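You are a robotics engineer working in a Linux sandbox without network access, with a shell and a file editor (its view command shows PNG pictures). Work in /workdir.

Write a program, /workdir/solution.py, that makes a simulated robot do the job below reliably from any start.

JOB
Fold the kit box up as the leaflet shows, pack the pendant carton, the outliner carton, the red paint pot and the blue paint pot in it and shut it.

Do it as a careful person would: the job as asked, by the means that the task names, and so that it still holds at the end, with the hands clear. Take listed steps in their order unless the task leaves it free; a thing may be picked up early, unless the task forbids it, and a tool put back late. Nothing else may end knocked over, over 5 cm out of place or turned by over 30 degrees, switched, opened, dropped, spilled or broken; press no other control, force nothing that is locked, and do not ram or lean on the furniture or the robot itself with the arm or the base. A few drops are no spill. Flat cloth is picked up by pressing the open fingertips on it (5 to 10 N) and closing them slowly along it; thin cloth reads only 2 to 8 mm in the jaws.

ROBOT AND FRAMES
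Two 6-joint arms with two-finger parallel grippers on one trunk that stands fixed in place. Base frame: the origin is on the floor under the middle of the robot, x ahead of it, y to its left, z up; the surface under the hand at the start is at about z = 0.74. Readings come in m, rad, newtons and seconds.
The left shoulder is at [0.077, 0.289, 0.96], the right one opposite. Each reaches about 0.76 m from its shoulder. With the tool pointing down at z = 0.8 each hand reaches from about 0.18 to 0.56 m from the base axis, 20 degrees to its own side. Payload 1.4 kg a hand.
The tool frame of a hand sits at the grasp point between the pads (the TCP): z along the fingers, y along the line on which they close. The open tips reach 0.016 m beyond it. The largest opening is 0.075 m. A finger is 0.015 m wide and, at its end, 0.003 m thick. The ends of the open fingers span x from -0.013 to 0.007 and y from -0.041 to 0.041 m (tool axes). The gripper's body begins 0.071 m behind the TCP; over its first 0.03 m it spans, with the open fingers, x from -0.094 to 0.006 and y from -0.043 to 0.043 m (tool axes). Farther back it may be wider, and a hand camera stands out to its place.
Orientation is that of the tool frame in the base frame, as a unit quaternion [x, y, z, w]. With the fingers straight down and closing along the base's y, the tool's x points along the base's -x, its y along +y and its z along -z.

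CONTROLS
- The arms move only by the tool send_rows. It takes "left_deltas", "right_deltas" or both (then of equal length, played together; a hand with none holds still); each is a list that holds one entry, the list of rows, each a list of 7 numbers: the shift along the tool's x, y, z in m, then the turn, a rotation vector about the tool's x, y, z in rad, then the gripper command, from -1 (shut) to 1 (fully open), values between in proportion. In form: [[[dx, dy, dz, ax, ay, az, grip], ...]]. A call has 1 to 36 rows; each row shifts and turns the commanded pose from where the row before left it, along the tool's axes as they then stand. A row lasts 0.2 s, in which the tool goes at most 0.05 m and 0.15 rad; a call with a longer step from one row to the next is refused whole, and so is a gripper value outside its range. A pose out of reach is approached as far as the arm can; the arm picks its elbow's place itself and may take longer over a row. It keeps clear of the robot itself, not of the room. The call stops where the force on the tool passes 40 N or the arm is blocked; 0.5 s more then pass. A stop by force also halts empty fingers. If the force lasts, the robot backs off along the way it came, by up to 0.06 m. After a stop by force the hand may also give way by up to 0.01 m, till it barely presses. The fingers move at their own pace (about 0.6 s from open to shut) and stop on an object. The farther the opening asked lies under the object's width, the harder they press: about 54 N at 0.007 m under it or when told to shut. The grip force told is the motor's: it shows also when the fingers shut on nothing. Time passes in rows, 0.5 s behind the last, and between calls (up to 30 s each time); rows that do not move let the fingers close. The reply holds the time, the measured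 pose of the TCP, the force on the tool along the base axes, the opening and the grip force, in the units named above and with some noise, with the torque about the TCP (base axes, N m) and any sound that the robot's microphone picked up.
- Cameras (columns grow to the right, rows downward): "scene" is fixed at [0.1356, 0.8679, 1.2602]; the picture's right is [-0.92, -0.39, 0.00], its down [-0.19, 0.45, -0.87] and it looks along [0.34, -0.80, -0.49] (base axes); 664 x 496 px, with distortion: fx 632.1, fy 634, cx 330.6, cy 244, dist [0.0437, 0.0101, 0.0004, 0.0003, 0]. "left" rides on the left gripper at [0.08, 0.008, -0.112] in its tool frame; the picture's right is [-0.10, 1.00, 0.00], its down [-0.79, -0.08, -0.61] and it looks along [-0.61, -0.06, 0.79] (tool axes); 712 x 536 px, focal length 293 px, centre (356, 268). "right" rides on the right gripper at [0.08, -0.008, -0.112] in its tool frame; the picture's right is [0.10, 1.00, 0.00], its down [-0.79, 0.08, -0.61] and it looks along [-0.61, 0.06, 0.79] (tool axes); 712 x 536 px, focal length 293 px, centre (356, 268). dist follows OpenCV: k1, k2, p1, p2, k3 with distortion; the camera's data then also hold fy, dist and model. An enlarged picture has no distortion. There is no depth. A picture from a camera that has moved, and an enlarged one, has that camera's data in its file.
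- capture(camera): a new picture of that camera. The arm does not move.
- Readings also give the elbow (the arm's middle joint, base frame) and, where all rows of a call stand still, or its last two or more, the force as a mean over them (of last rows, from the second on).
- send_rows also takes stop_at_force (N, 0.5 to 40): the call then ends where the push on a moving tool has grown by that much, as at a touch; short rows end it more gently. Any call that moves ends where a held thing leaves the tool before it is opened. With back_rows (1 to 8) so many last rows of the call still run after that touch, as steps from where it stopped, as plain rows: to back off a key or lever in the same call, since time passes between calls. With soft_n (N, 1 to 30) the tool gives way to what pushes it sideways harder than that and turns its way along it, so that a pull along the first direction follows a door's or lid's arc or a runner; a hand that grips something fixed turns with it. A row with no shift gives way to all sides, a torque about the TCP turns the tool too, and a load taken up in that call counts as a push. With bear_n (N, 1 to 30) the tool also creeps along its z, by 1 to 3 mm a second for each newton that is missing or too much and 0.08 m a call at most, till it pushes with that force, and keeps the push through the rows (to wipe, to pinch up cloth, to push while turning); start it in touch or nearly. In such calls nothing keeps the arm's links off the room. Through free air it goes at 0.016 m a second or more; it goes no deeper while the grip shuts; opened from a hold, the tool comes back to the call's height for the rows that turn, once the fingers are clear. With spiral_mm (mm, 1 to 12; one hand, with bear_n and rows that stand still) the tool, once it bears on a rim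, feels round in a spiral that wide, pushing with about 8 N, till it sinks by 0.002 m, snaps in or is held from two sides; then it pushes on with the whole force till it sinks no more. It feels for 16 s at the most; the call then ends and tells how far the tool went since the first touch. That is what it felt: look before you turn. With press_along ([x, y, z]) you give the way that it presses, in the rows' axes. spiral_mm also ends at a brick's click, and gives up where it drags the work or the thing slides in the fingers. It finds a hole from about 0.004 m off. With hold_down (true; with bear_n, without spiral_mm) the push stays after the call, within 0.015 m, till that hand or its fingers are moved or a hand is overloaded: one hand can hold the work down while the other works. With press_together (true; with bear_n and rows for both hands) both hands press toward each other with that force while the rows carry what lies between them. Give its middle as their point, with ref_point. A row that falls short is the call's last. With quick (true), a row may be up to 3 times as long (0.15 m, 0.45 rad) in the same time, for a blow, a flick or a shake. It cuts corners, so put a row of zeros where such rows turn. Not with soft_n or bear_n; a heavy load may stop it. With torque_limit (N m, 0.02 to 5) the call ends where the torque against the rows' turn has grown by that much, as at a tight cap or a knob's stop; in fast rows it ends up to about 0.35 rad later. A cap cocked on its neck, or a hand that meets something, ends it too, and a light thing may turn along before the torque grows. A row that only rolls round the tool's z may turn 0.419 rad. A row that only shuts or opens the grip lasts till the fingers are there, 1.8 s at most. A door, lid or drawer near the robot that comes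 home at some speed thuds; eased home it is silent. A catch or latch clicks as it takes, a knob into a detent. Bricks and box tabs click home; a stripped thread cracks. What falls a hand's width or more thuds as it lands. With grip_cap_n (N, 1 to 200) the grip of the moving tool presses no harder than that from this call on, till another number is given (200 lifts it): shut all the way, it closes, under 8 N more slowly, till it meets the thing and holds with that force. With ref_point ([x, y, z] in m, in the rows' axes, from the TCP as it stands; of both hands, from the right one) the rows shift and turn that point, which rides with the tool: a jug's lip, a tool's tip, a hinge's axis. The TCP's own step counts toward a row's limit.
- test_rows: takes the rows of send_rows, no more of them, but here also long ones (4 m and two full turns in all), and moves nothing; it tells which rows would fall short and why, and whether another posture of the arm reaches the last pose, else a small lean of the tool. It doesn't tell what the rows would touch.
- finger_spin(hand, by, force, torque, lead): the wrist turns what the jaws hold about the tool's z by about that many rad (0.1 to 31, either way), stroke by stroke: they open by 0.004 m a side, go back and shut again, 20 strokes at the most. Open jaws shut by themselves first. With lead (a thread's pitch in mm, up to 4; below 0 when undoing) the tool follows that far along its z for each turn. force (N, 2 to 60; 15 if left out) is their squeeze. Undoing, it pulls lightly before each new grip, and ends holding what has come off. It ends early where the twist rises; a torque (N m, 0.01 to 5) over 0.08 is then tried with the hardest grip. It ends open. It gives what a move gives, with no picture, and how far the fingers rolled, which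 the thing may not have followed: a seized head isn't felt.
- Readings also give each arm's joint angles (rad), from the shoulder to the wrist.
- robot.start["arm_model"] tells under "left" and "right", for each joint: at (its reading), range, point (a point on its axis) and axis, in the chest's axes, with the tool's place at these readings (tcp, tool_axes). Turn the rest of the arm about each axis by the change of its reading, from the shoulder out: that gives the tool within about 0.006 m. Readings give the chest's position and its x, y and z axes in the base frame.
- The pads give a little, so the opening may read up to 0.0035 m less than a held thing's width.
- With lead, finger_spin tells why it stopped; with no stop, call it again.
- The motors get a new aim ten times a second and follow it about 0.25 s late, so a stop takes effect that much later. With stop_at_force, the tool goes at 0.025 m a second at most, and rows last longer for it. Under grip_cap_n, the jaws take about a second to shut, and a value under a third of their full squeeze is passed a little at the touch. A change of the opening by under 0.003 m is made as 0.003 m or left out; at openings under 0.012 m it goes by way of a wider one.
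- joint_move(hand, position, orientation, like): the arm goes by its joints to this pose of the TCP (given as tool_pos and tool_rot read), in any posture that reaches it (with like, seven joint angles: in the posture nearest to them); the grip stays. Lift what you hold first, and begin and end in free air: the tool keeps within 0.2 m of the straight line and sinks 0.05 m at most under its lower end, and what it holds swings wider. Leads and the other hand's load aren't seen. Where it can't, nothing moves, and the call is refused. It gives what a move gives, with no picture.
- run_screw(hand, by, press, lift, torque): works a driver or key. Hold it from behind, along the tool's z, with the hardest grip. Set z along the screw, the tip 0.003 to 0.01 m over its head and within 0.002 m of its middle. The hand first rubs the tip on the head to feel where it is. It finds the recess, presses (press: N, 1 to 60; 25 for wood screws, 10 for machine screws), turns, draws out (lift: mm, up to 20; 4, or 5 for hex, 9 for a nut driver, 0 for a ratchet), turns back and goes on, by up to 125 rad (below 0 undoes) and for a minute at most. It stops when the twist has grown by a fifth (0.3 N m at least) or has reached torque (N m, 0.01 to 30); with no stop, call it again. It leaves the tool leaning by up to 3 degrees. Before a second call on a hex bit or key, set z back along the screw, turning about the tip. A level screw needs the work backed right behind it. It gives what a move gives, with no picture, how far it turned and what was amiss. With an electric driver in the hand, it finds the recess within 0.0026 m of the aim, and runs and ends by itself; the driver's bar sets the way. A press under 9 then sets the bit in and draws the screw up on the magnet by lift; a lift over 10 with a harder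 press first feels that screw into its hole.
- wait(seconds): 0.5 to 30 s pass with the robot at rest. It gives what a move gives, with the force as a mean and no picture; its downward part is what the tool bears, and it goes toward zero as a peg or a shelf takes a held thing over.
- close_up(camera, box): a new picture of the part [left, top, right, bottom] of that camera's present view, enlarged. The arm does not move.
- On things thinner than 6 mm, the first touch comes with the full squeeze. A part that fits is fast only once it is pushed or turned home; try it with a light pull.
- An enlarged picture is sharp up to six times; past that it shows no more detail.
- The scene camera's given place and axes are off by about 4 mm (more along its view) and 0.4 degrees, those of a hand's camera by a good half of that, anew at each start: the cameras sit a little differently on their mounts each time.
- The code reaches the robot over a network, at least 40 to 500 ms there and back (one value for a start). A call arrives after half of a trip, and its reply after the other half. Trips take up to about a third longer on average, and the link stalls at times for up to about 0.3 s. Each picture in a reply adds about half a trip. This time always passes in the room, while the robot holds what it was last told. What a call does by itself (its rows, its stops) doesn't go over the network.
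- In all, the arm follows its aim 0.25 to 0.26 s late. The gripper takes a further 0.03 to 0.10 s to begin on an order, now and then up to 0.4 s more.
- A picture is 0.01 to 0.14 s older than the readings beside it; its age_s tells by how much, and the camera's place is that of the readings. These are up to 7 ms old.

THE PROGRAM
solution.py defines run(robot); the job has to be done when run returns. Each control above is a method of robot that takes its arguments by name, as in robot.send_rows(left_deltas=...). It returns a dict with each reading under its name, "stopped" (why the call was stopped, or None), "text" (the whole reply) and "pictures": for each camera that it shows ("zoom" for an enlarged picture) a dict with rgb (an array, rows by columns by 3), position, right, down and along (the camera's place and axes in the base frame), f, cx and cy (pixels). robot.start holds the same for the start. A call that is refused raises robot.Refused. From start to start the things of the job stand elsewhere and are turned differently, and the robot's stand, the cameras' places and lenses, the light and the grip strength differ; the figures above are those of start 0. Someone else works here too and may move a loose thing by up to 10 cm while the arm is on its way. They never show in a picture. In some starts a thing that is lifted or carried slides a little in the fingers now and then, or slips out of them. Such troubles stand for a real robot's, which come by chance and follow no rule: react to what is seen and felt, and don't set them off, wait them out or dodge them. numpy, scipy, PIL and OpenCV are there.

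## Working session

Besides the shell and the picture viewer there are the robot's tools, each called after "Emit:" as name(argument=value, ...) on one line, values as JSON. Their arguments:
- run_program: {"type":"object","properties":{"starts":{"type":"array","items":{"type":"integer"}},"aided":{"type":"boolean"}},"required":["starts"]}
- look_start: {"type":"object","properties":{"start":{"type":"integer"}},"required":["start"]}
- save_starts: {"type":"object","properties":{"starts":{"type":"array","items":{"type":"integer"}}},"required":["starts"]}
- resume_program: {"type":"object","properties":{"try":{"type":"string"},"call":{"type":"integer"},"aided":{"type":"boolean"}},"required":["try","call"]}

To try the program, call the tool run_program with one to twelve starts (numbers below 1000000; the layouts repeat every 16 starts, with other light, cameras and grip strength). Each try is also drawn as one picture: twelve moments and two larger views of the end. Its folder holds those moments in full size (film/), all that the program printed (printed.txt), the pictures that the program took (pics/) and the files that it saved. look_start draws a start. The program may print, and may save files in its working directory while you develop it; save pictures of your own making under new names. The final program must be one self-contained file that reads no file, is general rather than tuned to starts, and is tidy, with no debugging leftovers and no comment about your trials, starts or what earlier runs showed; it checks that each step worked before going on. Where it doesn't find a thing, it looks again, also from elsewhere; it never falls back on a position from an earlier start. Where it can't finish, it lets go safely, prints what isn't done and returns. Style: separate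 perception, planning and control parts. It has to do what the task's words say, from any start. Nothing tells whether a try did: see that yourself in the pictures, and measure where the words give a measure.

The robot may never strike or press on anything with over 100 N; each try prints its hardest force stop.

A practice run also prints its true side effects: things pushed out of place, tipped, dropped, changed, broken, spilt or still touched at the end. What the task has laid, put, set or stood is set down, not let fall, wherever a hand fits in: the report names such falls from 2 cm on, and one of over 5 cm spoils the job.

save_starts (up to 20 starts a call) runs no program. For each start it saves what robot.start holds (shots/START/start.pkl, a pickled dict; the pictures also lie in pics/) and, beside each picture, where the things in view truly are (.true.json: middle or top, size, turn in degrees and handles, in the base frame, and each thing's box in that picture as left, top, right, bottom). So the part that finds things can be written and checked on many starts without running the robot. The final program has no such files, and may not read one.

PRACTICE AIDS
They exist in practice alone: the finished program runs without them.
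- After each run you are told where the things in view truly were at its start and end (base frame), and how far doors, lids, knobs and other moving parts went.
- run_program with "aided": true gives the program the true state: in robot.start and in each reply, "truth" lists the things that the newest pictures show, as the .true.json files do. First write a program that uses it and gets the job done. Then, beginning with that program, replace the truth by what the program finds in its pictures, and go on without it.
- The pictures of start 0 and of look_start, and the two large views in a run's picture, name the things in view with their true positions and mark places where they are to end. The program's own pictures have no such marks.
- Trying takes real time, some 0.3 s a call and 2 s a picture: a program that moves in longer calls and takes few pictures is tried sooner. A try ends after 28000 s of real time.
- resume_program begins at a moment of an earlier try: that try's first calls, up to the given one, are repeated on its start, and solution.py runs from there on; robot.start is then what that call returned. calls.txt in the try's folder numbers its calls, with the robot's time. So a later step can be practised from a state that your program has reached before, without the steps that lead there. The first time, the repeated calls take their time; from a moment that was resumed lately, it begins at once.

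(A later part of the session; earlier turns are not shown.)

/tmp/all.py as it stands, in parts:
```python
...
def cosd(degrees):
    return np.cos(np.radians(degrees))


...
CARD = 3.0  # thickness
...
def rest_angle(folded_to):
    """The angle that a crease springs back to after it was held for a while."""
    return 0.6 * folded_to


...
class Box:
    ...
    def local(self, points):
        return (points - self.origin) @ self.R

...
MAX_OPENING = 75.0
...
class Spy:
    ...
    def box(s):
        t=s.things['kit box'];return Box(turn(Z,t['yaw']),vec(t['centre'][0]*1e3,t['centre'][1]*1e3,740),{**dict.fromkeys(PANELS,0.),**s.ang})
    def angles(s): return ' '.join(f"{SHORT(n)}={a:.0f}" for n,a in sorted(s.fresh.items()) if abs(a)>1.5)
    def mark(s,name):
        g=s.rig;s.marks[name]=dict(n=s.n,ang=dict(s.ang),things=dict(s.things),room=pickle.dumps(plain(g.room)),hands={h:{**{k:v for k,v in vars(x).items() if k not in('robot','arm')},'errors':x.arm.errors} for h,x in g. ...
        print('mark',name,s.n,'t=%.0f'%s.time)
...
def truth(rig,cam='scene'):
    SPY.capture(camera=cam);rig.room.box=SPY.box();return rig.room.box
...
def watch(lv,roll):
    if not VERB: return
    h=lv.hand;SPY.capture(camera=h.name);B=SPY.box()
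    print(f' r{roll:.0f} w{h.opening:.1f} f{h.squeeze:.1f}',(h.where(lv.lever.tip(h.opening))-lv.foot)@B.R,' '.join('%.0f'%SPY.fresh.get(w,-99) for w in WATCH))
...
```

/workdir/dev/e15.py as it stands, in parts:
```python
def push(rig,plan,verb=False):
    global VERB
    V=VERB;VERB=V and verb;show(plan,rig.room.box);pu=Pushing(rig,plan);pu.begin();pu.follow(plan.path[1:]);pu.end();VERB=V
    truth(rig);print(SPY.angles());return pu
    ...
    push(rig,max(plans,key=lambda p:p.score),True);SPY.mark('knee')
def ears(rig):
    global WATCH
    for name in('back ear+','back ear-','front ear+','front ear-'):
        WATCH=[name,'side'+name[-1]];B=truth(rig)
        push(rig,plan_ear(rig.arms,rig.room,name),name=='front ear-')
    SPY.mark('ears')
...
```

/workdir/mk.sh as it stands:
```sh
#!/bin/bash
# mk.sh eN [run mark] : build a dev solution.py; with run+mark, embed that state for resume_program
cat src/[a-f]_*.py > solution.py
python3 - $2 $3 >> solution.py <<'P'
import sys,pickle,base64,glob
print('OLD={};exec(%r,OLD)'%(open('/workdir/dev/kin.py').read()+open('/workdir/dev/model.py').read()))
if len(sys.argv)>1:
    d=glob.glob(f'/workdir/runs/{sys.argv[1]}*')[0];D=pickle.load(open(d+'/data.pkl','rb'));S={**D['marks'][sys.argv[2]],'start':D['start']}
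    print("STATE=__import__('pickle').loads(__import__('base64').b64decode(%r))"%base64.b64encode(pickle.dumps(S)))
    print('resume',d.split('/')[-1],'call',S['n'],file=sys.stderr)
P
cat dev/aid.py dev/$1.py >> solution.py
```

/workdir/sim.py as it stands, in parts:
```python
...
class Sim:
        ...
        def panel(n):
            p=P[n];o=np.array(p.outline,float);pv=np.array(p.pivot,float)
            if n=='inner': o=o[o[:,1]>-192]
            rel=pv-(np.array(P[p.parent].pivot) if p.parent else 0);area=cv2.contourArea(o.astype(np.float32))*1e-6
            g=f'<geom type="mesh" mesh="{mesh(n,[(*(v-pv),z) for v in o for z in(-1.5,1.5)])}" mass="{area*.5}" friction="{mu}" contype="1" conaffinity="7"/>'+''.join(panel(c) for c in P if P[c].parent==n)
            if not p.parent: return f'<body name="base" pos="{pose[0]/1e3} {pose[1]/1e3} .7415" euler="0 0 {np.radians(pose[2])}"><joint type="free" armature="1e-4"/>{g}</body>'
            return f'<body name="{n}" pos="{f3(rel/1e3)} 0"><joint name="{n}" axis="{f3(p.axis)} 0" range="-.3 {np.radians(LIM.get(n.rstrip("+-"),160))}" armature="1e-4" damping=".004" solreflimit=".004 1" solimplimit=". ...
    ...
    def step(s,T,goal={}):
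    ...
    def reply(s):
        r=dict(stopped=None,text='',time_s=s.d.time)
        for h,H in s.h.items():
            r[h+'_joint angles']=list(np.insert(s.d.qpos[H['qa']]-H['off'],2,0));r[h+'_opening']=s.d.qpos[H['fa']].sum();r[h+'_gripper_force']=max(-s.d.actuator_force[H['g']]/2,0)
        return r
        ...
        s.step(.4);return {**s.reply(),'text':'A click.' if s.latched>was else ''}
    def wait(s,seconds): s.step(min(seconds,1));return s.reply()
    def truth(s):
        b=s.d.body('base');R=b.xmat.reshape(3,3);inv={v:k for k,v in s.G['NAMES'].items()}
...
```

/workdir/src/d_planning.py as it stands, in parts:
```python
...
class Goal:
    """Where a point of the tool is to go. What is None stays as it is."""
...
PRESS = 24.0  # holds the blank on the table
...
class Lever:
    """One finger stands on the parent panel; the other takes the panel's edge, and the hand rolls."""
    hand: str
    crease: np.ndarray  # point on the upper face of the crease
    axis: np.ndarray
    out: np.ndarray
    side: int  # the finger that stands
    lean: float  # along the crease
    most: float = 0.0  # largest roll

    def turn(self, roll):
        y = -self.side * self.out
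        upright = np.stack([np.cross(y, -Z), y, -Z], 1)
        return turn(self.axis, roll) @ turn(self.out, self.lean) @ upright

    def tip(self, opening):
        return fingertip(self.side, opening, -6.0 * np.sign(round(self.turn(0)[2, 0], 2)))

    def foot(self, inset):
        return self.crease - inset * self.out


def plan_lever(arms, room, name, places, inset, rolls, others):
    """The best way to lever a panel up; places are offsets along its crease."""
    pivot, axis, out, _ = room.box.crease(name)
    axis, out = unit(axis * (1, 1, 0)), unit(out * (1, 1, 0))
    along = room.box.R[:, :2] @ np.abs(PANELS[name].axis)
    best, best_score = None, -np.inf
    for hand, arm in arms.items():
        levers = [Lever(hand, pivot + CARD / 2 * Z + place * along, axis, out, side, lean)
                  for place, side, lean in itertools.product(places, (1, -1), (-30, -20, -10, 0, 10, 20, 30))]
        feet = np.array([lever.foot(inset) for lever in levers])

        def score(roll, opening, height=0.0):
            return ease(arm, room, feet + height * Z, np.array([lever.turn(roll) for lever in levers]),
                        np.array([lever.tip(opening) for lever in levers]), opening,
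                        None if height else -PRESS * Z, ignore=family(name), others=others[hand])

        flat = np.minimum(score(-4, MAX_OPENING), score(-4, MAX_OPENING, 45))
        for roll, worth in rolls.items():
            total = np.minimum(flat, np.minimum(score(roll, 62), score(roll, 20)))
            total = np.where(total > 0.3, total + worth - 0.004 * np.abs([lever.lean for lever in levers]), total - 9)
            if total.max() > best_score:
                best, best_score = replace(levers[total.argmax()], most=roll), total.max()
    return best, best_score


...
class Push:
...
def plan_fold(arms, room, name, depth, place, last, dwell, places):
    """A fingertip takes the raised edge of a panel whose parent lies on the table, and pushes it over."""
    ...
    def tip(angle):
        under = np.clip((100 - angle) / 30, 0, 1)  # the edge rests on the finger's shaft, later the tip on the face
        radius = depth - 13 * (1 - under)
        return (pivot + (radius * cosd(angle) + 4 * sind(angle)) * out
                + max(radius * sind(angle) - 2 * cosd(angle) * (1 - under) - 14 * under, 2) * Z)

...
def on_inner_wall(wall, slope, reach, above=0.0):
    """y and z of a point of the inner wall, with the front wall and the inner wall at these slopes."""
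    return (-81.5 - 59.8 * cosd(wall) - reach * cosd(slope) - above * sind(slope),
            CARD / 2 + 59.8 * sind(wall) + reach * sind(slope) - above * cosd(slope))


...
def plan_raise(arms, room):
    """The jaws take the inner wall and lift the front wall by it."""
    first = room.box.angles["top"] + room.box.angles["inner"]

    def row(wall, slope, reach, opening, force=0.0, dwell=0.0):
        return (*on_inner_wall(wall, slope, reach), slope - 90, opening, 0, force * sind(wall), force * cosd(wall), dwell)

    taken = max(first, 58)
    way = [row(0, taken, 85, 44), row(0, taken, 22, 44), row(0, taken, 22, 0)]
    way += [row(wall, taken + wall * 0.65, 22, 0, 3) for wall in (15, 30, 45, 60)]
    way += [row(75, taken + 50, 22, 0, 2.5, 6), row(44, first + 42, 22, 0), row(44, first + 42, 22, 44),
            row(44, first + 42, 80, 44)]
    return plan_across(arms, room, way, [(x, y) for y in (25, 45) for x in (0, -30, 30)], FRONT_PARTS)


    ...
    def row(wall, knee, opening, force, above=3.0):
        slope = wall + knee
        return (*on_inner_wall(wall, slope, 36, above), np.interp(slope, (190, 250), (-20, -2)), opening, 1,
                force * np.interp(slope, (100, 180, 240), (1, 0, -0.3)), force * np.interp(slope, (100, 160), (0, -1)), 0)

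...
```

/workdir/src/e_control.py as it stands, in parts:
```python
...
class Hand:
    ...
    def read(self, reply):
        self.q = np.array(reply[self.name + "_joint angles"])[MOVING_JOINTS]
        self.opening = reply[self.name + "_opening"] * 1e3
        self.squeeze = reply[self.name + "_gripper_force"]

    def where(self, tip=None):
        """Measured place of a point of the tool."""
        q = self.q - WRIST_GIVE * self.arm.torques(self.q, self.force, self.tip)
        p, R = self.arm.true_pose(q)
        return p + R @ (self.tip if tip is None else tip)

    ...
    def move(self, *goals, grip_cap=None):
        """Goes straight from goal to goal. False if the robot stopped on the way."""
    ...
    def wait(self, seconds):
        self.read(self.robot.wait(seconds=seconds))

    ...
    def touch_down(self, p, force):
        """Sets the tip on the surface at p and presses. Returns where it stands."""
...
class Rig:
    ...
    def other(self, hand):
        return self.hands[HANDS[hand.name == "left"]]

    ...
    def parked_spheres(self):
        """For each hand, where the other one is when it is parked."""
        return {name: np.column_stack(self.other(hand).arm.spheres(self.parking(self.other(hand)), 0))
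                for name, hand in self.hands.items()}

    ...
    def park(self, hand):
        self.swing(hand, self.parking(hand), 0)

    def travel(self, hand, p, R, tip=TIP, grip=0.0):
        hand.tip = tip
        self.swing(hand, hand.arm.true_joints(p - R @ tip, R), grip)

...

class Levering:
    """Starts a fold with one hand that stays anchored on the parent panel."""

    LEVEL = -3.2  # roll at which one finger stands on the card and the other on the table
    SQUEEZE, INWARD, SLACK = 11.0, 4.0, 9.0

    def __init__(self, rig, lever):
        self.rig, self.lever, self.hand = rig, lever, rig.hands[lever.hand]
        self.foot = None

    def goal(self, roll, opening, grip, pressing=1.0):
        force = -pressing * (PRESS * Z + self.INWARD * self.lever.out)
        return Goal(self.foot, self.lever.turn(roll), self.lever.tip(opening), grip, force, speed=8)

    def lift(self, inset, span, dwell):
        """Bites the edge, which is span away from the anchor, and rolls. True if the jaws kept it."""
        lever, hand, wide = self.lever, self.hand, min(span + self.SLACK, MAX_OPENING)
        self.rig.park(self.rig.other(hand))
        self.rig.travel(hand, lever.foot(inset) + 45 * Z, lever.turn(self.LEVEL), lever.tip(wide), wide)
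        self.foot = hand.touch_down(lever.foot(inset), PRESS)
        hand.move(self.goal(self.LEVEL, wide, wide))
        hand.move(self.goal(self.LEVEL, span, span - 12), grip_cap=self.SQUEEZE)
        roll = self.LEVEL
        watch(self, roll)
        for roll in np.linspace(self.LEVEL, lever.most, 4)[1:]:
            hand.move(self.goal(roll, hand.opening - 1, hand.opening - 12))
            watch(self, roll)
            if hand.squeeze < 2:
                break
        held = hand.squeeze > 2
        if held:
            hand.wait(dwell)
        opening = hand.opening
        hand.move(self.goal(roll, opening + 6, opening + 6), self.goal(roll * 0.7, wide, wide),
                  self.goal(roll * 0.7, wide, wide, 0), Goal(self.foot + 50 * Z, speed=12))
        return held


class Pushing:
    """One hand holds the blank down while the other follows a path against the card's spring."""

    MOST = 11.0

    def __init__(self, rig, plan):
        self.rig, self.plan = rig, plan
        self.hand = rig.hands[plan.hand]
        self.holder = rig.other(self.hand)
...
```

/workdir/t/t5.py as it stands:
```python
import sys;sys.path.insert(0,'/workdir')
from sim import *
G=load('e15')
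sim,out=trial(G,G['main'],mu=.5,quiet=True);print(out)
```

```bash
cd /workdir; python3 - <<'E'
s=open('src/e_control.py').read()
i=s.index('class Levering');j=s.index('class Pushing')
s=s[:i]+'''class Levering:
    """Starts a fold with one hand that stays anchored on the parent panel. In each pass the jaws bite
    the panel's edge and the hand rolls; the crease keeps a part of that, and the next bite is deeper."""

    LEVEL = -3.2  # roll at which one finger stands on the card and the other on the table
    SQUEEZE, INWARD, SLACK, DWELL = 11.0, 4.0, 9.0, 7.0

    def __init__(self, rig, lever):
        self.rig, self.lever, self.hand = rig, lever, rig.hands[lever.hand]
        self.foot = None

    def goal(self, roll, opening, grip=None, pressing=1.0):
        return Goal(self.foot, self.lever.turn(roll), self.lever.tip(opening), opening if grip is None else grip,
                    -pressing * (PRESS * Z + self.INWARD * self.lever.out), speed=8)

    def land(self, roll, opening):
        lever = self.lever
        self.rig.park(self.rig.other(self.hand))
        self.rig.travel(self.hand, lever.foot + 45 * Z, lever.turn(roll), lever.tip(opening), opening)
        self.foot = self.hand.touch_down(lever.foot, PRESS)
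        self.hand.move(self.goal(roll, opening))

    def squeeze(self, roll, expected):
        """Rolls while the jaws press on. True if they have met the edge."""
        self.hand.move(self.goal(roll, expected, max(expected - 11, 6)), grip_cap=self.SQUEEZE)
        watch(self, roll)
        return self.hand.squeeze > 2

    def fold(self, span, angle, wanted):
        """span gives the distance from the anchor to the edge at a panel's angle.
        Returns the angle at which the panel should now rest."""
        hand, level = self.hand, self.LEVEL if angle < 10 else 0.0
        self.land(level, min(span(angle) + self.SLACK, MAX_OPENING))
        for _ in range(4):
            held = self.squeeze(level, span(angle)) or self.squeeze(level, hand.opening)
            bite, roll = hand.opening, level
            while held and roll < self.lever.most - 1:
                roll += (self.lever.most - level) / 3
                held = self.squeeze(roll, hand.opening - 1)
            hand.wait(self.DWELL)
            angle = max(angle, rest_angle(angle + roll - level - 6))
            wide, level = min(bite + 7, MAX_OPENING), 0.0
            hand.move(self.goal(roll, hand.opening + 6), self.goal(roll * 0.6, wide), self.goal(level, wide))
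            watch(self, level)
            if angle > wanted or not held:
                break
        hand.move(self.goal(level, wide, pressing=0), Goal(self.foot + 55 * Z, speed=12))
        return angle


'''+s[j:]
open('src/e_control.py','w').write(s)
s=open('src/d_planning.py').read()
s=s.replace("    crease: np.ndarray  # point on the upper face of the crease\n","    foot: np.ndarray  # where that finger stands\n").replace('''
    def foot(self, inset):
        return self.crease - inset * self.out
''','').replace("pivot + CARD / 2 * Z + place * along, axis","pivot + CARD / 2 * Z + place * along - inset * out, axis").replace("lever.foot(inset) for","lever.foot for")
s=s.replace('''    taken = max(first, 58)
    way = [row(0, taken, 85, 44), row(0, taken, 22, 44), row(0, taken, 22, 0)]
    way += [row(wall, taken + wall * 0.65, 22, 0, 3) for wall in (15, 30, 45, 60)]
    way += [row(75, taken + 50, 22, 0, 2.5, 6), row(44, first + 42, 22, 0), row(44, first + 42, 22, 44),
            row(44, first + 42, 80, 44)]''','''    taken = max(first + 10, 58)
    way = [row(0, taken, 85, 48), row(0, taken - 6, 25, 48), row(0, taken, 22, 20), row(0, taken, 22, 0),
           row(2, 92, 22, 0, 0.1, 7)]
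    way += [row(wall, 90 + wall * 0.4, 22, 0, 3) for wall in (15, 30, 45, 60)]
    way += [row(75, 118, 22, 0, 2.5, 7), row(44, 95, 22, 0), row(44, 95, 22, 44), row(44, 95, 80, 44)]''')
open('src/d_planning.py','w').write(s)
s=open('dev/e15.py').read()
i=s.index('def lift');j=s.index('def ears')
s=s[:i]+'''def lift(rig,name,places,inset,depth,wanted):
    truth(rig)
    lever,score=plan_lever(rig.arms,rig.room,name,places,inset,{42:.6,36:.5,30:.3,25:0},rig.parked_spheres())
    print(name,lever.hand,rig.room.box.local(lever.foot),lever.side,lever.lean,lever.most,'%.2f'%score)
    lv=Levering(rig,lever);a=lv.fold(lambda a:inset+depth*cosd(a),0,wanted);print(a,'foot',rig.room.box.local(lv.foot));truth(rig);print(SPY.angles())
def sides(rig):
    global WATCH
    for name,s in(('side+',1),('side-',-1)):
        WATCH=[name];lift(rig,name,(-50,-25,0,25,50),11,53,32)
        plans=[plan_fold(rig.arms,rig.room,name,53,pl,138,16,[(x*s,y) for y in(60*e,30*e) for x in(-35,0,-55,35)]) for e in(1,-1) for pl in(0,-30*e,-55*e)]
        push(rig,max(plans,key=lambda p:p.score),s>0)
    SPY.mark('sides')
def knee(rig):
    global WATCH
    WATCH=['inner','top','front'];lift(rig,'inner',(0,-12,12),3,49.7,38);SPY.mark('knee')
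'''+s[j:]
open('dev/e15.py','w').write(s)
E
cd t; sed -i 's/,quiet=True//' t5.py; time python3 t5.py | cut -c1-150 | grep -v '^  .*fe-=[0-9]* s-=[0-9]*$'
```

```text
side+ left [65.5 25.   3. ] -1 0 42 1.60
 r-3 w63.3 f11.0 [ 3.9 -0.3 -1.2] 1
 r12 w61.4 f11.0 [ 4.6 -0.1 -0.6] 18
 r27 w50.1 f5.9 [ 9.4 -0.9  0.1] 31
 r42 w49.1 f11.0 [ 8.  -1.   0.8] 45
 r0 w70.0 f0.0 [ 6.3 -1.4 -0.9] 13
 r0 w50.6 f11.0 [ 6.1 -1.9 -1. ] 14
 r14 w49.8 f11.0 [ 5.8 -1.4 -0.4] 29
 r28 w49.1 f11.0 [ 5.5 -1.2  0.2] 44
 r42 w48.6 f11.0 [ 4.9 -1.1  0.8] 58
 r0 w57.3 f0.0 [ 4.  -1.4 -1.1] 20
35.712 foot [65.3 24.2  4. ]
s+=21
plan left 0.68 x[-0.  -0.9  0.3] z[-0.2 -0.3 -0.9] hold [-35. -60.   3.] x[ 0.8 -0.6  0. ] z[ 0.  0. -1.]
  [144  55   3] e [-1  1 -1] F [0 0 0] sl [0 0] [0 0] s+=22
  [121  55  20] e [ 3 -1  5] F [-1  0  0] sl [0 0] [0 0] s+=34
  [111  55  30] e [ 4 -1  5] F [-3 -1  0] sl [0 0] [0 0] s+=50
  [97 55 38] e [ 2 -2  5] F [-4 -1 -2] sl [0 0] [0 0] s+=69
  [82 55 41] e [-7 -2 -1] F [-4  0 -2] sl [0 0] [0 0] s+=98
  [70 55 41] e [-4 -2 -3] F [-4  1 -3] sl [0 0] [0 0] s+=112
  [59 55 37] e [ 0 -2 -2] F [-3  1 -3] sl [0 0] [-1  0] s+=124
  [49 55 30] e [ 5 -1  2] F [-3  1 -5] sl [0 0] [-1  0] s+=131
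  [66 55 40] e [ 9 -1  1] F [-1  0 -1] sl [0 0] [-1  0] s+=95
  [100  55  40] e [0 0 0] F [0 0 0] sl [0 0] [-1  0] s+=69
  [104  55  95] e [0 0 1] F [0 0 0] sl [0 0] [-1  0] s+=69
s+=68
side- left [-65.5  50.    3. ] 1 -10 36 1.15
 r-3 w62.6 f11.0 [-3.4 -1.8 -1.2] 1
 r10 w60.8 f11.0 [-4.3 -1.7 -0.8] 16
 r23 w58.1 f11.0 [-5.3 -1.5 -0.2] 31
 r36 w49.2 f11.0 [-10.3  -2.3   0.3] 39
 r0 w69.2 f0.0 [-9.2 -2.3 -1. ] 11
 r0 w51.0 f9.0 [-9.  -2.  -0.9] 12
 r12 w50.3 f11.0 [-8.9 -2.1 -0.6] 25
 r24 w49.7 f11.0 [-8.6 -2.1 -0.1] 37
 r36 w49.2 f11.0 [-8.  -2.   0.2] 49
 r0 w57.7 f0.0 [-7.4 -2.  -1.1] 15
 r0 w50.8 f11.0 [-7.6 -1.9 -1.1] 15
 r12 w50.0 f11.0 [-7.3 -1.8 -0.6] 29
 r24 w49.2 f11.0 [-7.  -1.8 -0.2] 41
 r36 w48.7 f11.0 [-6.5 -1.7  0.2] 53
 r0 w57.4 f0.0 [-5.9 -1.7 -1.1] 18
35.971199999999996 foot [-65.6  49.6   4.2]
s+=64 s-=18
plan right 0.51 x[-0.1 -0.9 -0.5] z[ 0.   0.5 -0.9] hold [35. 60.  3.] x[-0.4  0.9  0. ] z[ 0.  0. -1.]
s+=63 s-=55
mark sides 123 t=136
inner right [  -0.  -138.3    3. ] 1 10 42 1.56
 r-3 w51.9 f11.0 [-0.6 -2.4 -1.1] 1 0 -0
 r12 w49.3 f11.0 [-0.2 -3.7 -0.3] 11 4 -0
 r27 w46.2 f11.0 [-0.  -4.9  0.2] 29 0 -0
 r42 w45.5 f11.0 [ 0.  -4.5  0.8] 43 0 -0
 r0 w58.6 f0.0 [-0.5 -2.3 -1. ] 14 -0 -0
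 r0 w48.0 f11.0 [-0.3 -2.3 -0.9] 15 -0 -0
 r14 w46.5 f11.0 [-0.2 -2.8 -0.3] 30 0 -0
 r28 w45.5 f11.0 [-0.1 -2.4  0.4] 44 0 -0
 r42 w44.9 f11.0 [-0.  -1.6  0.8] 59 0 -0
 r0 w54.7 f0.0 [-0.5 -0.5 -1.1] 22 -0 -0
 r0 w46.1 f11.0 [-0.3 -0.5 -1. ] 24 -1 -0
 r14 w44.0 f11.0 [-0.2 -0.9 -0.3] 40 0 -0
 r28 w42.4 f11.0 [-0.  -0.4  0.4] 56 0 -0
 r42 w40.7 f11.0 [0.1 0.6 0.9] 73 0 -0
 r0 w52.8 f0.0 [-0.4  1.5 -1. ] 33 -0 -0
43.0272 foot [   1.2 -137.6    3.8]
inner=33 s+=62 s-=51
mark knee 165 t=177
plan left 0.90 x[-0.7 -0.7  0.2] z[-0.  -0.2 -1. ] hold [ -0. -70.   3.] x[-1.   0.2  0. ] z[ 0.  0. -1.]
be+=69 inner=33 s+=66 s-=50
plan left 0.65 x[-0.4 -0.8  0.3] z[-0.1 -0.3 -0.9] hold [  0. -40.   3.] x[-0.9 -0.3  0. ] z[ 0.  0. -1.]
be+=68 be-=70 inner=32 s+=63 s-=51
plan right 0.79 x[-0.1  1.   0.2] z[ 0.   0.2 -1. ] hold [  0. 108.   3.] x[-0.7 -0.7  0. ] z[ 0.  0. -1.]
be+=66 be-=68 fe+=80 inner=32 s+=69 s-=50
plan right 0.77 x[-0.3  0.9  0. ] z[ 0.  0. -1.] hold [-0. 40.  3.] x[-0.8  0.6 -0.2] z[-0.1 -0.3 -1. ]
be+=65 be-=67 fe+=77 fe-=81 inner=32 s+=64 s-=55
mark ears 286 t=329
plan right -0.13 x[-1. -0.  0.] z[-0.  -0.1 -1. ] hold [-30.  25.   3.] x[-0.3  0.7 -0.6] z[ 0.2 -0.6 -0.8]
  [   0 -157   21] e [  1 -17  -1] F [ 1  4 -1] sl [0 0] [ 2 -4] front=1 top=-5 inner=10 fe+=77 fe-=80 s+=63 s-=53
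  [   0 -153   20] e [  1 -30  -7] F [ 0  7 -1] sl [0 0] [ 2 -4] front=0 top=-4 inner=11 fe+=77 fe-=80 s+=63 s-=53
  [   0 -153   20] e [  2 -37  -9] F [1 8 0] sl [0 0] [ 2 -4] front=0 top=-4 inner=13 fe+=77 fe-=80 s+=63 s-=53
  [   0 -140   26] e [ 2 28 18] F [ 0  0 -7] sl [0 0] [ 2 -2] front=0 top=8 inner=119 fe+=77 fe-=80 s+=63 s-=53
  [   0 -137   39] e [ 2 16  8] F [ 0 -1 -5] sl [0 0] [ 2 -2] front=0 top=5 inner=111 fe+=77 fe-=80 s+=63 s-=53
  [   0 -129   53] e [ 1  0 -3] F [-1  1 -3] sl [0 0] [ 2 -2] front=0 top=5 inner=101 fe+=77 fe-=80 s+=63 s-=53
  [   0 -117   65] e [ -5   8 -10] F [0 0 0] sl [0 0] [ 2 -2] front=0 top=-0 inner=59 fe+=77 fe-=80 s+=63 s-=53
  [   0 -102   73] e [-1  6 -7] F [0 0 0] sl [0 0] [ 2 -2] front=0 top=-0 inner=59 fe+=77 fe-=80 s+=63 s-=53
  [  0 -87  79] e [ 0  2 -5] F [0 0 0] sl [0 0] [ 2 -2] front=0 top=-0 inner=59 fe+=77 fe-=80 s+=63 s-=53
  [   0 -123   65] e [-2 -4 -3] F [0 0 0] sl [0 0] [ 2 -2] front=0 top=-0 inner=59 fe+=76 fe-=80 s+=63 s-=52
  [   0 -123   65] e [-1 -3 -2] F [0 0 0] sl [0 0] [ 2 -2] front=0 top=-0 inner=59 fe+=76 fe-=80 s+=63 s-=52
  [   0 -118  123] e [ 0 -1 -1] F [0 0 0] sl [0 0] [ 2 -2] front=0 top=0 inner=59 fe+=76 fe-=79 s+=63 s-=52
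be+=64 be-=66 fe+=76 fe-=79 inner=59 s+=63 s-=52
mark raised 320 t=362
plan right 0.98 x[-1. -0.  0.] z[-0.  0. -1.] hold [-35.  65.   3.] x[-0.7 -0.7  0. ] z[ 0.  0. -1.]
  [   0 -175   23] e [0 0 1] F [0 0 0] sl [0 0] [0 0] front=0 top=0 inner=58 fe+=76 fe-=79 s+=62 s-=51
  [   0 -154   47] e [ 0  1 -4] F [0 1 1] sl [0 0] [0 0] front=6 top=3 inner=68 fe+=76 fe-=79 s+=62 s-=51
  [  0 -81  87] e [-1  2 -1] F [0 0 0] sl [0 0] [0 0] front=0 top=0 inner=60 fe+=76 fe-=79 s+=62 s-=51
  [  0 -59  84] e [-2  0  0] F [0 0 0] sl [0 0] [0 0] front=0 top=0 inner=60 fe+=76 fe-=79 s+=62 s-=51
  [  0 -48  78] e [-1 -3 -4] F [0 0 0] sl [0 0] [0 0] front=0 top=0 inner=60 fe+=76 fe-=79 s+=62 s-=51
  [  0 -46  73] e [ 0 -3 -2] F [0 0 0] sl [0 0] [0 0] front=0 top=0 inner=60 fe+=76 fe-=79 s+=62 s-=51
  [  0 -44  62] e [-1 -5 -5] F [0 0 0] sl [0 0] [0 0] front=0 top=0 inner=60 fe+=76 fe-=78 s+=62 s-=51
  [  0 -46  50] e [-1 -4 -5] F [0 0 0] sl [0 0] [0 0] front=0 top=0 inner=60 fe+=76 fe-=78 s+=62 s-=51
  [  0 -54  38] e [ 0 -3 -2] F [0 0 0] sl [0 0] [0 0] front=0 top=0 inner=60 fe+=76 fe-=78 s+=62 s-=51
  [  0 -65  31] e [ 0 -1 -1] F [0 0 0] sl [0 0] [0 0] front=0 top=0 inner=60 fe+=76 fe-=78 s+=62 s-=51
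  [  0 -78  15] e [0 2 4] F [0 0 0] sl [0 0] [0 0] front=0 top=0 inner=59 fe+=80 fe-=78 s+=62 s-=51
  [  0 -78  15] e [0 2 3] F [0 0 0] sl [0 0] [0 0] front=0 top=0 inner=59 fe+=90 fe-=78 s+=62 s-=51
w 3.2 f 11.0
  [  0 -78  15] e [0 1 3] F [0 0 0] sl [0 0] [0 0] front=0 top=0 inner=59 fe+=89 fe-=78 s+=62 s-=51
w 2.7 f 20.4
mark pinched 353 t=392
None
real	1m1.648s
user	1m19.645s
sys	0m3.931s
```

```bash
cd /workdir; python3 - <<'E'
s=open('src/d_planning.py').read()
a=s.index("    taken = max(first + 10, 58)");b=s.index("    way += [row(wall, 90 + wall")
s=s[:a]+'''    edge = on_inner_wall(0, min(first, 60), 50)[0]
    way = [(edge - 18, z, -30, 66, -1, 0, 0, 0) for z in (70, 4)] + [(edge + 4, 4, -30, 50, -1, 0, 0, 0)]
    way += [row(0, 60, 22, 24, 0.1), row(0, 60, 22, 0, 0.1), row(2, 90, 22, 0, 0.1, 7)]
'''+s[b:]
s=s.replace('''    first = room.box.angles["top"] + room.box.angles["inner"]

    def row(wall, slope''','''    first = room.box.angles["top"] + room.box.angles["inner"]

    def row(wall, slope''')
open('src/d_planning.py','w').write(s)
s=open('sim.py').read()
s=s.replace("    def wait(s,seconds): s.step(min(seconds,1));return s.reply()","""    def wait(s,seconds):
        s.step(min(seconds,.5));full=(.6*s.ang+7*.876)/(.52+.48*.1236);s.mx=np.where((full>s.mx)&(s.ang>14),s.mx+(full-s.mx)*(1-np.exp(-(seconds+2)/6)),s.mx);return s.reply()""")
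open('sim.py','w').write(s)
E
cd t; time python3 t5.py | cut -c1-150 | grep -v '^  .*fe-=[0-9]* s-=[0-9]*$' | grep -v '^ r[1-3]'
```

```text
side+ left [65.5 25.   3. ] -1 0 42 1.60
 r-3 w63.3 f11.0 [ 3.9 -0.3 -1.2] 1
 r42 w49.1 f11.0 [ 8.  -1.   0.8] 45
 r0 w70.0 f0.0 [ 6.2 -1.4 -0.9] 17
 r0 w50.0 f10.2 [ 5.9 -1.9 -1. ] 18
 r42 w47.4 f11.0 [ 4.6 -1.1  0.8] 63
 r0 w56.7 f0.0 [ 3.6 -1.4 -1.1] 31
35.712 foot [65.3 24.2  4. ]
s+=31
plan left 0.69 x[-0.  -0.9  0.3] z[-0.2 -0.3 -0.9] hold [-35. -60.   3.] x[ 0.8 -0.6  0. ] z[ 0.  0. -1.]
  [140  55   9] e [-1  1 -1] F [0 0 0] sl [0 0] [0 0] s+=31
  [116  55  26] e [ 1 -1  4] F [-1  0  0] sl [0 0] [0 0] s+=46
  [105  55  34] e [ 1 -1  4] F [-3 -1 -1] sl [0 0] [0 0] s+=61
  [92 55 39] e [-5 -2  2] F [-3  0 -1] sl [0 0] [0 0] s+=83
  [79 55 41] e [-2 -2  1] F [-3  0 -3] sl [0 0] [0 0] s+=96
  [68 55 40] e [-3 -2 -1] F [-3  0 -4] sl [0 0] [0 0] s+=114
  [58 55 36] e [-1 -2 -1] F [-3  1 -4] sl [0 0] [0 0] s+=127
  [49 55 30] e [ 5 -2  3] F [-2  0 -6] sl [0 0] [0 0] s+=132
  [66 55 40] e [ 8 -2  2] F [-1  0 -1] sl [0 0] [-1  0] s+=98
  [100  55  40] e [ 1 -1  1] F [0 0 0] sl [0 0] [-1  0] s+=78
  [104  55  95] e [ 0 -1  1] F [0 0 0] sl [0 0] [-1  0] s+=78
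s+=77
side- left [-65.5  50.    3. ] 1 -10 36 1.14
 r-3 w62.6 f11.0 [-3.4 -1.8 -1.2] 1
 r0 w69.2 f0.0 [-9.  -2.3 -1. ] 14
 r0 w50.9 f7.9 [-8.6 -2.  -1. ] 15
 r0 w57.5 f0.0 [-6.9 -2.  -1.1] 25
 r0 w48.4 f11.0 [-7.3 -1.9 -1.1] 26
 r0 w55.1 f0.0 [-5.4 -1.9 -1.2] 35
35.971199999999996 foot [-65.6  49.5   4.2]
s+=73 s-=35
plan left 0.56 x[0.1 1.  0. ] z[ 0.  0. -1.] hold [ 35. -60.   3.] x[-0.6 -0.7 -0.5] z[ 0.   0.6 -0.8]
s+=71 s-=77
mark sides 122 t=131
inner right [ -12.  -138.3    3.1] 1 10 42 1.56
 r-3 w52.2 f11.0 [-0.3 -3.  -1.1] 1 0 -0
 r42 w45.6 f11.0 [-0.2 -6.3  0.7] 44 0 -0
 r0 w58.9 f0.0 [-0.6 -4.8 -1. ] 19 -1 -0
 r0 w46.6 f11.0 [-0.6 -4.6 -0.9] 20 -1 -0
 r42 w43.2 f11.0 [-0.2 -3.   0.7] 67 0 -0
 r0 w53.3 f0.0 [-0.7 -2.1 -1.2] 34 0 -0
 r0 w41.6 f11.0 [-0.6 -2.3 -1. ] 36 -0 -0
 r0 w48.9 f2.4 [-0.4 -1.  -1.1] 19 -1 -0
35.712 foot [ -11.  -137.2    3.8]
inner=37 s+=70 s-=73
mark knee 162 t=168
plan left 0.92 x[-0.5 -0.8  0.3] z[-0.  -0.3 -0.9] hold [  0. -40.   3.] x[-0.8  0.5  0. ] z[ 0.  0. -1.]
be+=71 inner=39 s+=74 s-=72
plan left 0.75 x[-0.3 -0.9  0.3] z[ 0.2 -0.3 -0.9] hold [ -0. -40.   3.] x[-0.5 -0.8  0. ] z[ 0.  0. -1.]
be+=69 be-=74 inner=41 s+=72 s-=74
plan right 0.68 x[-0.2  1.   0. ] z[ 0.  0. -1.] hold [  0. 108.   3.] x[-0.5 -0.8 -0.2] z[ 0.3 -0.  -1. ]
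be+=68 be-=72 fe+=88 inner=41 s+=78 s-=72
plan right 0.64 x[-0.5  0.9  0. ] z[ 0.  0. -1.] hold [-0. 40.  3.] x[-0.9  0.5 -0.2] z[-0.  -0.3 -1. ]
be+=67 be-=70 fe+=86 fe-=90 inner=41 s+=73 s-=78
mark ears 284 t=323
plan right 0.05 x[-1.  -0.  -0.2] z[ 0.2 -0.1 -1. ] hold [-30.  25.   3.] x[ 0.1  0.8 -0.6] z[ 0.3 -0.6 -0.8]
  [   0 -197    4] e [1 0 1] F [0 0 0] sl [0 0] [ 5 -4] front=0 top=0 inner=41 fe+=85 fe-=89 s+=72 s-=76
  [   0 -175    4] e [-1  0  1] F [0 0 0] sl [0 0] [ 5 -4] front=0 top=0 inner=41 fe+=85 fe-=89 s+=72 s-=76
  [   0 -152   21] e [ 0 -1 -2] F [0 0 0] sl [0 0] [ 5 -4] front=1 top=2 inner=46 fe+=85 fe-=89 s+=72 s-=75
  [   0 -152   21] e [ 0 -1 -1] F [0 0 0] sl [0 0] [ 5 -4] front=3 top=3 inner=54 fe+=85 fe-=89 s+=72 s-=75
  [   0 -141   26] e [ 0 -3  1] F [0 1 0] sl [0 0] [ 5 -4] front=8 top=7 inner=76 fe+=85 fe-=89 s+=72 s-=75
  [   0 -137   39] e [ 0 -1  4] F [0 2 1] sl [0 0] [ 5 -4] front=24 top=6 inner=66 fe+=85 fe-=89 s+=71 s-=75
  [   0 -129   53] e [0 1 3] F [0 2 0] sl [0 0] [ 5 -4] front=39 top=4 inner=59 fe+=85 fe-=89 s+=71 s-=75
  [   0 -117   65] e [-1  2  1] F [ 0  2 -1] sl [0 0] [ 5 -4] front=54 top=3 inner=51 fe+=85 fe-=89 s+=71 s-=75
  [   0 -102   73] e [-1  2 -1] F [ 0  2 -1] sl [0 0] [ 5 -4] front=68 top=2 inner=44 fe+=85 fe-=89 s+=71 s-=75
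  [  0 -87  79] e [-2 -5 -3] F [0 4 1] sl [0 0] [ 5 -4] front=76 top=1 inner=40 fe+=85 fe-=89 s+=71 s-=75
  [   0 -123   65] e [-2 -2 -2] F [0 0 0] sl [0 0] [ 5 -4] front=47 top=1 inner=47 fe+=85 fe-=89 s+=71 s-=74
  [   0 -123   65] e [-1 -1 -1] F [0 0 0] sl [0 0] [ 5 -4] front=42 top=1 inner=46 fe+=85 fe-=89 s+=71 s-=74
  [   0 -118  123] e [ 0  0 -1] F [0 0 0] sl [0 0] [ 5 -4] front=41 top=1 inner=46 fe+=85 fe-=89 s+=71 s-=74
be+=66 be-=69 front=41 fe+=85 fe-=88 inner=46 s+=71 s-=74
mark raised 321 t=358
plan right 0.94 x[-1. -0.  0.] z[ 0.  0. -1.] hold [  0. 108.   3.] x[-0.5 -0.8  0. ] z[ 0.  0. -1.]
  [   0 -147   75] e [0 0 1] F [0 0 0] sl [0 0] [0 0] front=39 top=0 inner=45 fe+=84 fe-=88 s+=71 s-=73
  [   0 -114   85] e [0 1 1] F [0 1 0] sl [0 0] [0 0] front=52 top=3 inner=50 fe+=84 fe-=88 s+=71 s-=73
  [  0 -87  91] e [ 0  0 -1] F [0 1 0] sl [0 0] [0 0] front=66 top=4 inner=53 fe+=84 fe-=88 s+=71 s-=73
  [  0 -64  89] e [ 0 -3 -2] F [ 0  1 -1] sl [0 0] [0 0] front=77 top=5 inner=58 fe+=85 fe-=88 s+=70 s-=73
  [  0 -52  84] e [ 0 -3 -3] F [ 0  2 -1] sl [0 0] [0 0] front=84 top=5 inner=61 fe+=90 fe-=88 s+=70 s-=73
  [  0 -46  73] e [ 0 -2  2] F [ 0  1 -2] sl [0 0] [0 0] front=88 top=6 inner=67 fe+=98 fe-=96 s+=72 s-=74
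  [  0 -44  62] e [1 4 6] F [ 0  1 -4] sl [0 0] [0 0] front=94 top=6 inner=70 fe+=108 fe-=105 s+=74 s-=75
  [  0 -46  50] e [ 1  6 14] F [  0   1 -10] sl [0 0] [0 0] front=94 top=8 inner=75 fe+=111 fe-=107 s+=76 s-=77
  [  0 -54  38] e [ 2 14 21] F [  1   0 -15] sl [0 0] [0 0] front=94 top=9 inner=80 fe+=112 fe-=109 s+=79 s-=79
  [  0 -65  31] e [ 3 21 26] F [  1  -1 -18] sl [0 0] [0 0] front=93 top=7 inner=87 fe+=111 fe-=108 s+=81 s-=80
  [  0 -78  15] e [ 3 16 38] F [  1   0 -17] sl [0 0] [0 0] front=92 top=8 inner=90 fe+=110 fe-=107 s+=83 s-=82
  [  0 -78  15] e [ 3 15 38] F [  1   1 -15] sl [0 0] [0 0] front=92 top=7 inner=93 fe+=109 fe-=106 s+=84 s-=83
w 35.7 f 11.0
  [  0 -78  15] e [ 4  1 37] F [  1   2 -16] sl [0 0] [0 0] front=91 top=11 inner=143 fe+=90 fe-=90 s+=90 s-=89
w 8.1 f 54.0
mark pinched 354 t=388
None
real	0m54.523s
user	1m12.661s
sys	0m3.623s
```

```bash
cd /workdir; ./mk.sh e15 019 cal
```

```text
resume 019_start9 call 24
```

Emit:
resume_program(try="019_start9", call=24, aided=true)

```text
start 9: the program ran to its end; ended at 583 s after 308 calls; force stops 1, the hardest at 40 N; side effects: kit box is still touched; picture: runs/027_start9/film.png
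truly, at the start (base frame, m): kit box middle [0.352, 0.036, 0.741], turned 2.0 degrees; pendant carton middle [0.513, -0.124, 0.75], turned -108.0 degrees; kit box inside top [0.352, 0.038, 0.743], turned 2.0 degrees; outliner carton middle [0.46, -0.248, 0.75], turned 120.0 degrees; red paint pot middle [0.482, -0.34, 0.752], turned 46.0 degrees; blue paint pot middle [0.301, -0.224, 0.752], turned -71.0 degrees; kit box left side middle [0.249, 0.033, 0.741], turned to -0.0 degrees (shut 90.0, open 0.0); kit box left front ear middle [0.252, -0.075, 0.741], turned to -0.0 degrees (shut 90.0, open 0.0); kit box front wall middle [0.355, -0.072, 0.741], turned to -0.0 degrees (shut 90.0, open 0.0); kit box left back ear middle [0.246, 0.14, 0.741], turned to 0.0 degrees (shut 90.0, open 0.0); kit box back wall middle [0.348, 0.144, 0.741], turned to -0.0 degrees (shut 90.0, open 0.0); kit box wall top middle [0.356, -0.102, 0.741], turned to -0.0 degrees (shut 90.0, open 0.0); kit box inner wall middle [0.357, -0.132, 0.741], turned to -0.0 degrees (shut 90.0, open 0.0); kit box right side middle [0.455, 0.039, 0.741], turned to -0.0 degrees (shut 90.0, open 0.0); kit box right front ear middle [0.458, -0.068, 0.741], turned to -0.0 degrees (shut 90.0, open 0.0); kit box right back ear middle [0.451, 0.147, 0.741], turned to 0.0 degrees (shut 90.0, open 0.0)
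truly, at the end (base frame, m): kit box middle [0.36, 0.037, 0.741], turned -1.0 degrees; pendant carton middle [0.513, -0.124, 0.75], turned -108.0 degrees; kit box inside top [0.36, 0.038, 0.743], turned -1.0 degrees; outliner carton middle [0.46, -0.248, 0.75], turned 120.0 degrees; red paint pot middle [0.482, -0.34, 0.752], turned 46.0 degrees; blue paint pot middle [0.301, -0.224, 0.752], turned -71.0 degrees; kit box inner wall middle [0.357, -0.123, 0.761], turned to 45.9 degrees (shut 90.0, open 0.0); kit box wall top middle [0.358, -0.101, 0.742], turned to 1.1 degrees (shut 90.0, open 0.0); kit box front wall middle [0.358, -0.072, 0.742], turned to 0.0 degrees (shut 90.0, open 0.0); kit box back wall middle [0.362, 0.145, 0.741], turned to 0.0 degrees (shut 90.0, open 0.0); kit box left side middle [0.279, 0.038, 0.768], turned to 80.3 degrees (shut 90.0, open 0.0); kit box left back ear middle [0.285, 0.145, 0.768], turned to 8.1 degrees (shut 90.0, open 0.0); kit box left front ear middle [0.284, -0.069, 0.769], turned to 14.1 degrees (shut 90.0, open 0.0); kit box right back ear middle [0.416, 0.125, 0.773], turned to 68.2 degrees (shut 90.0, open 0.0); kit box right front ear middle [0.412, -0.044, 0.773], turned to 87.4 degrees (shut 90.0, open 0.0); kit box right side middle [0.442, 0.035, 0.768], turned to 78.5 degrees (shut 90.0, open 0.0)
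truly, parts that move: kit box left side turns from 90 (shut) to 0 (open) degrees: -0 at the start, -0 to 135.3 on the way, 80.3 at the end; kit box left front ear turns from 90 (shut) to 0 (open) degrees: -0 at the start, -1.8 to 31.4 on the way, 14.1 at the end; kit box front wall turns from 90 (shut) to 0 (open) degrees: -0 at the start, -2.6 to 1.7 on the way, 0 at the end; kit box left back ear turns from 90 (shut) to 0 (open) degrees: 0 at the start, -1.8 to 22.9 on the way, 8.1 at the end; kit box back wall turns from 90 (shut) to 0 (open) degrees: -0 at the start, -4.7 to 2.6 on the way, 0 at the end; kit box wall top turns from 90 (shut) to 0 (open) degrees: -0 at the start, -0.5 to 8.1 on the way, 1.1 at the end; kit box inner wall turns from 90 (shut) to 0 (open) degrees: -0 at the start, -0 to 85.7 on the way, 45.9 at the end; kit box right side turns from 90 (shut) to 0 (open) degrees: -0 at the start, -0 to 131.9 on the way, 78.5 at the end
=69 inner=46 s+=70 s-=80
plan left 0.76 x[-0.3 -0.9  0.3] z[-0.  -0.3 -0.9] hold [ -0. -40.   3.] x[-0.9 -0.5  0. ] z[ 0.  0. -1.]
be+=68 be-=8 inner=46 s+=70 s-=80
plan right 0.60 x[-0.3  1.   0. ] z[ 0.  0. -1.] hold [-35. 108.   3.] x[-0.5 -0.9  0. ] z[ 0.  0. -1.]
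be+=68 be-=8 fe+=88 inner=46 s+=79 s-=80
plan right 0.33 x[-0.5  0.9  0. ] z[ 0.  0. -1.] hold [ 0. 40.  3.] x[-0.9  0.5 -0.2] z[ 0.  -0.3 -1. ]
  [-107 -118   12] e [-5  1 -5] F [ 1 -3  8] sl [0 0] [0 0] fe-=-1 s-=80
  [ -91 -118   12] e [-4  2 -4] F [ 1 -2  6] sl [0 0] [0 0] fe-=9 s-=82
  [ -84 -118   20] e [ 1  1 -2] F [ 1 -1  5] sl [0 0] [0 0] fe-=15 s-=83
  [ -68 -113   20] e [ 2 -1  0] F [1 0 4] sl [0 0] [0 0] fe-=24 s-=92
  [ -53 -105   20] e [-9 -7  0] F [2 1 3] sl [0 0] [0 0] fe-=31 s-=94
  [-44 -92  20] e [-21 -19   1] F [ 3  4 -1] sl [0 0] [0 0] fe-=31 s-=94
  [-41 -77  20] e [-27 -30   0] F [ 4  7 -5] sl [0 0] [0 0] fe-=31 s-=94
  [-44 -64  20] e [-27 -33  -2] F [ 4 10 -8] sl [0 0] [2 4] fe-=31 s-=94
  [-49 -56  20] e [-28 -31  -4] F [ 5 11 -7] sl [0 0] [2 5] fe-=31 s-=94
  [-57 -49  20] e [-21 -25  -4] F [ 5 11 -6] sl [0 0] [ 4 11] fe-=31 s-=94
  [-44 -64  20] e [-30 -11  -3] F [5 3 0] sl [0 0] [ 4 12] fe-=31 s-=98
  [-36 -78  20] e [-35  -4  -3] F [ 5 -1  2] sl [0 0] [ 5 12] fe-=31 s-=98
  [-30 -92  45] e [-25  -4 -12] F [ 3 -2  5] sl [0 0] [ 5 11] fe-=31 s-=94
  [-30 -92 100] e [-2  1 -6] F [ 0 -1  2] sl [0 0] [ 5 11] fe-=14 s-=80
  [-116  -60  100] e [-1  4 -3] F [ 0 -1  3] sl [0 0] [ 5 11] fe-=14 s-=80
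  [-116  -60   42] e [-4  2 -3] F [ 1 -2  4] sl [0 0] [ 5 11] fe-=14 s-=80
  [-95 -60  42] e [ 0  4 -2] F [ 0 -1  2] sl [0 0] [ 5 11] fe-=14 s-=80
  [-80 -60  42] e [2 2 0] F [ 1 -1  2] sl [0 0] [ 5 11] fe-=14 s-=93
  [-102  -60   46] e [ 0  2 -4] F [ 0 -1  4] sl [0 0] [ 5 11] fe-=14 s-=80
  [-102  -60  100] e [ 1  2 -3] F [ 0 -1  2] sl [0 0] [ 5 11] fe-=14 s-=80
be+=68 be-=8 fe+=87 fe-=14 inner=46 s+=79 s-=80
mark ears 320 t=562
plan right 0.36 x[-1.  -0.  -0.2] z[ 0.2 -0.1 -1. ] hold [-30.  45.   3.] x[ 0.1  0.8 -0.6] z[ 0.3 -0.6 -0.8]
STOP stopped in row 8 (left hand): the arm was blocked (hand on something outside); the commanded pose is now the measured one []
  [   0 -193    4] e [-10  -1  -4] F [ 1  0 -1] sl [0 0] [ 6 -5] front=0 top=1 inner=46 fe+=87 fe-=14 s+=78 s-=80
STOP stopped in row 3 (right hand): the force on the tool passed its limit at 40 N (the readings are from after the stop); the commanded pose is now the measured one []
TROUBLE the right hand was stopped
```

```bash
cd /workdir; head -75 runs/027_start9/printed.txt | cut -c1-140
```

```text
side+ left [65.5 -0.   3. ] -1 0 42 1.60
 r-3 w57.7 f7.0 [-1.2 -1.  -7.1] 0
 r12 w57.0 f12.0 [-2.2 -0.3 -7.8] 16
 r27 w55.9 f6.3 [-3.1 -1.3 -6.4] 31
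STOP stopped in row 5 (left hand): the held thing left the tool; the commanded pose is now the measured one []
 r42 w44.3 f0.1 [-3.7 -2.8 -2.3] 18
 r0 w64.6 f0.1 [-4.4  1.4 -8.2] 15
23.520000000000007 foot [67.5 -0.3  0.7]
s+=15
plan left 0.67 x[-0.2 -0.9  0.4] z[-0.2 -0.3 -0.9] hold [-35. -60.   3.] x[ 0.9 -0.5  0. ] z[ 0.  0. -1.]
  [145   0   4] e [-7  3 -7] F [1 0 1] sl [0 0] [0 0] s+=15
  [124   0  14] e [ 3  4 -6] F [-1 -1  1] sl [0 0] [0 0] s+=28
  [116   0  26] e [ 6  3 -6] F [-3 -1  1] sl [0 0] [0 0] s+=42
  [105   0  34] e [-3  3  0] F [-4 -2  0] sl [0 0] [0 0] s+=69
  [92  0 39] e [-12   2  -2] F [-3 -2  0] sl [0 0] [0 0] s+=95
  [79  0 41] e [-8  1 -4] F [-2 -2 -1] sl [0 0] [0 0] s+=107
  [68  0 40] e [-4 -1 -2] F [-2 -1 -1] sl [0 0] [0 0] s+=114
  [58  0 36] e [ 0  0 -1] F [-2 -1 -2] sl [0 0] [0 0] s+=122
  [49  0 30] e [ 2 -1  1] F [-2  0 -2] sl [0 0] [0 0] s+=132
  [66  0 40] e [ 7 -1  1] F [0 0 0] sl [0 0] [0 0] s+=103
  [100   0  40] e [-4  1 -3] F [1 0 0] sl [0 0] [0 0] s+=78
  [104   0  95] e [ -7   1 -13] F [1 1 2] sl [0 0] [0 0] s+=78
s+=78
side- left [-65.5  50.    3. ] 1 -20 30 0.77
 r-3 w69.5 f13.5 [-0.9  4.  -0.4] 0
 r8 w68.9 f10.8 [-2.   5.3 -0.2] 11
 r19 w67.4 f12.3 [-3.   5.8  1. ] 26
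 r30 w64.8 f9.9 [-3.7  6.2  2.7] 41
 r0 w74.6 f0.1 [-1.1  4.   0.1] 20
 r0 w66.4 f7.1 [-1.2  4.3 -0.4] 21
 r10 w64.8 f8.9 [-2.   5.4 -0.1] 33
 r20 w61.6 f10.9 [-3.5  6.5  1.4] 47
 r30 w57.5 f9.4 [-5.4  7.3  3.1] 61
 r0 w72.7 f0.0 [-2.8  4.9 -0.2] 33
 r0 w58.9 f0.0 [-2.7  5.3 -0.4] 34
 r0 w47.4 f2.3 [-2.6  4.2 -0.3] 50
 r10 w37.4 f0.2 [-4.   5.6  0.1] 72
 r0 w54.1 f0.0 [-3.   4.1  0.2] 42
24.192000000000004 foot [-65.1  48.1  -2. ]
s+=78 s-=42
plan right 0.48 x[-0.3 -1.   0. ] z[ 0.  0. -1.] hold [35. 60.  3.] x[-0.8  0.3 -0.5] z[ 0.3 -0.6 -0.8]
s+=78 s-=80
mark sides 143 t=271
inner right [  12.  -138.3    3. ] 1 20 36 1.39
 r-3 w52.6 f13.0 [-1.4 -1.5 -3. ] 0 0 -0
 r10 w52.3 f11.8 [-2.3 -2.  -2.1] 9 4 -0
 r23 w52.0 f10.4 [-2.2 -2.   0.2] 18 8 -0
 r36 w51.3 f6.9 [-3.2 -2.6  2.5] 32 8 -0
 r0 w58.9 f0.0 [-1.4 -2.1 -2.5] 16 0 -0
 r0 w50.2 f13.8 [-1.8 -2.  -3. ] 17 -0 -0
 r12 w49.7 f11.4 [-1.9 -2.6 -1.5] 28 1 -0
 r24 w49.1 f8.4 [-2.9 -2.8  0.2] 39 2 -0
 r36 w47.7 f10.3 [-3.1 -4.1  2.6] 52 2 -0
 r0 w56.3 f0.1 [-1.6 -2.5 -2.5] 27 -0 -0
 r0 w48.0 f6.5 [-1.7 -2.4 -3. ] 28 -0 -0
 r12 w44.4 f6.5 [-1.7 -2.9 -1.1] 44 1 -0
 r24 w41.7 f9.6 [-2.7 -3.9  0.4] 59 1 -0
STOP stopped in row 4 (right hand): the held thing left the tool; the commanded pose is now the measured one []
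 r36 w29.4 f0.0 [0.3 1.5 1.6] 86 5 -0
 r0 w54.3 f0.0 [-1.7 -2.1 -3.2] 47 -0 -0
35.971199999999996 foot [  13.4 -137.5    2.7]
inner=47 s+=78 s-=80
mark knee 188 t=344
plan left 0.87 x[-0.5 -0.8  0.2] z[-0.  -0.2 -1. ] hold [-35. -40.   3.] x[-0.9  0.5  0.2] z[ 0.   0.3 -1. ]
be+=69 inner=46 s+=70 s-=80
plan left 0.76 x[-0.3 -0.9  0.3] z[-0.  -0.3 -0.9] hold [ -0. -40.   3.] x[-0.9 -0.5  0. ] z[ 0.  0. -1.]
be+=68 be-=8 inner=46 s+=70 s-=80
plan right 0.60 x[-0.3  1.   0. ] z[ 0.  0. -1.] hold [-35. 108.   3.] x[-0.5 -0.9  0. ] z[ 0.  0. -1.]
be+=68 be-=8 fe+=88 inner=46 s+=79 s-=80
plan right 0.33 x[-0.5  0.9  0. ] z[ 0.  0. -1.] hold [ 0. 40.  3.] x[-0.9  0.5 -0.2] z[ 0.  -0.3 -1. ]
  [-107 -118   12] e [-5  1 -5] F [ 1 -3  8] sl [0 0] [0 0] fe-=-1 s-=80
  [ -91 -118   12] e [-4  2 -4] F [ 1 -2  6] sl [0 0] [0 0] fe-=9 s-=82
  [ -84 -118   20] e [ 1  1 -2] F [ 1 -1  5] sl [0 0] [0 0] fe-=15 s-=83
  [ -68 -113   20] e [ 2 -1  0] F [1 0 4] sl [0 0] [0 0] fe-=24 s-=92
  [ -53 -105   20] e [-9 -7  0] F [2 1 3] sl [0 0] [0 0] fe-=31 s-=94
```

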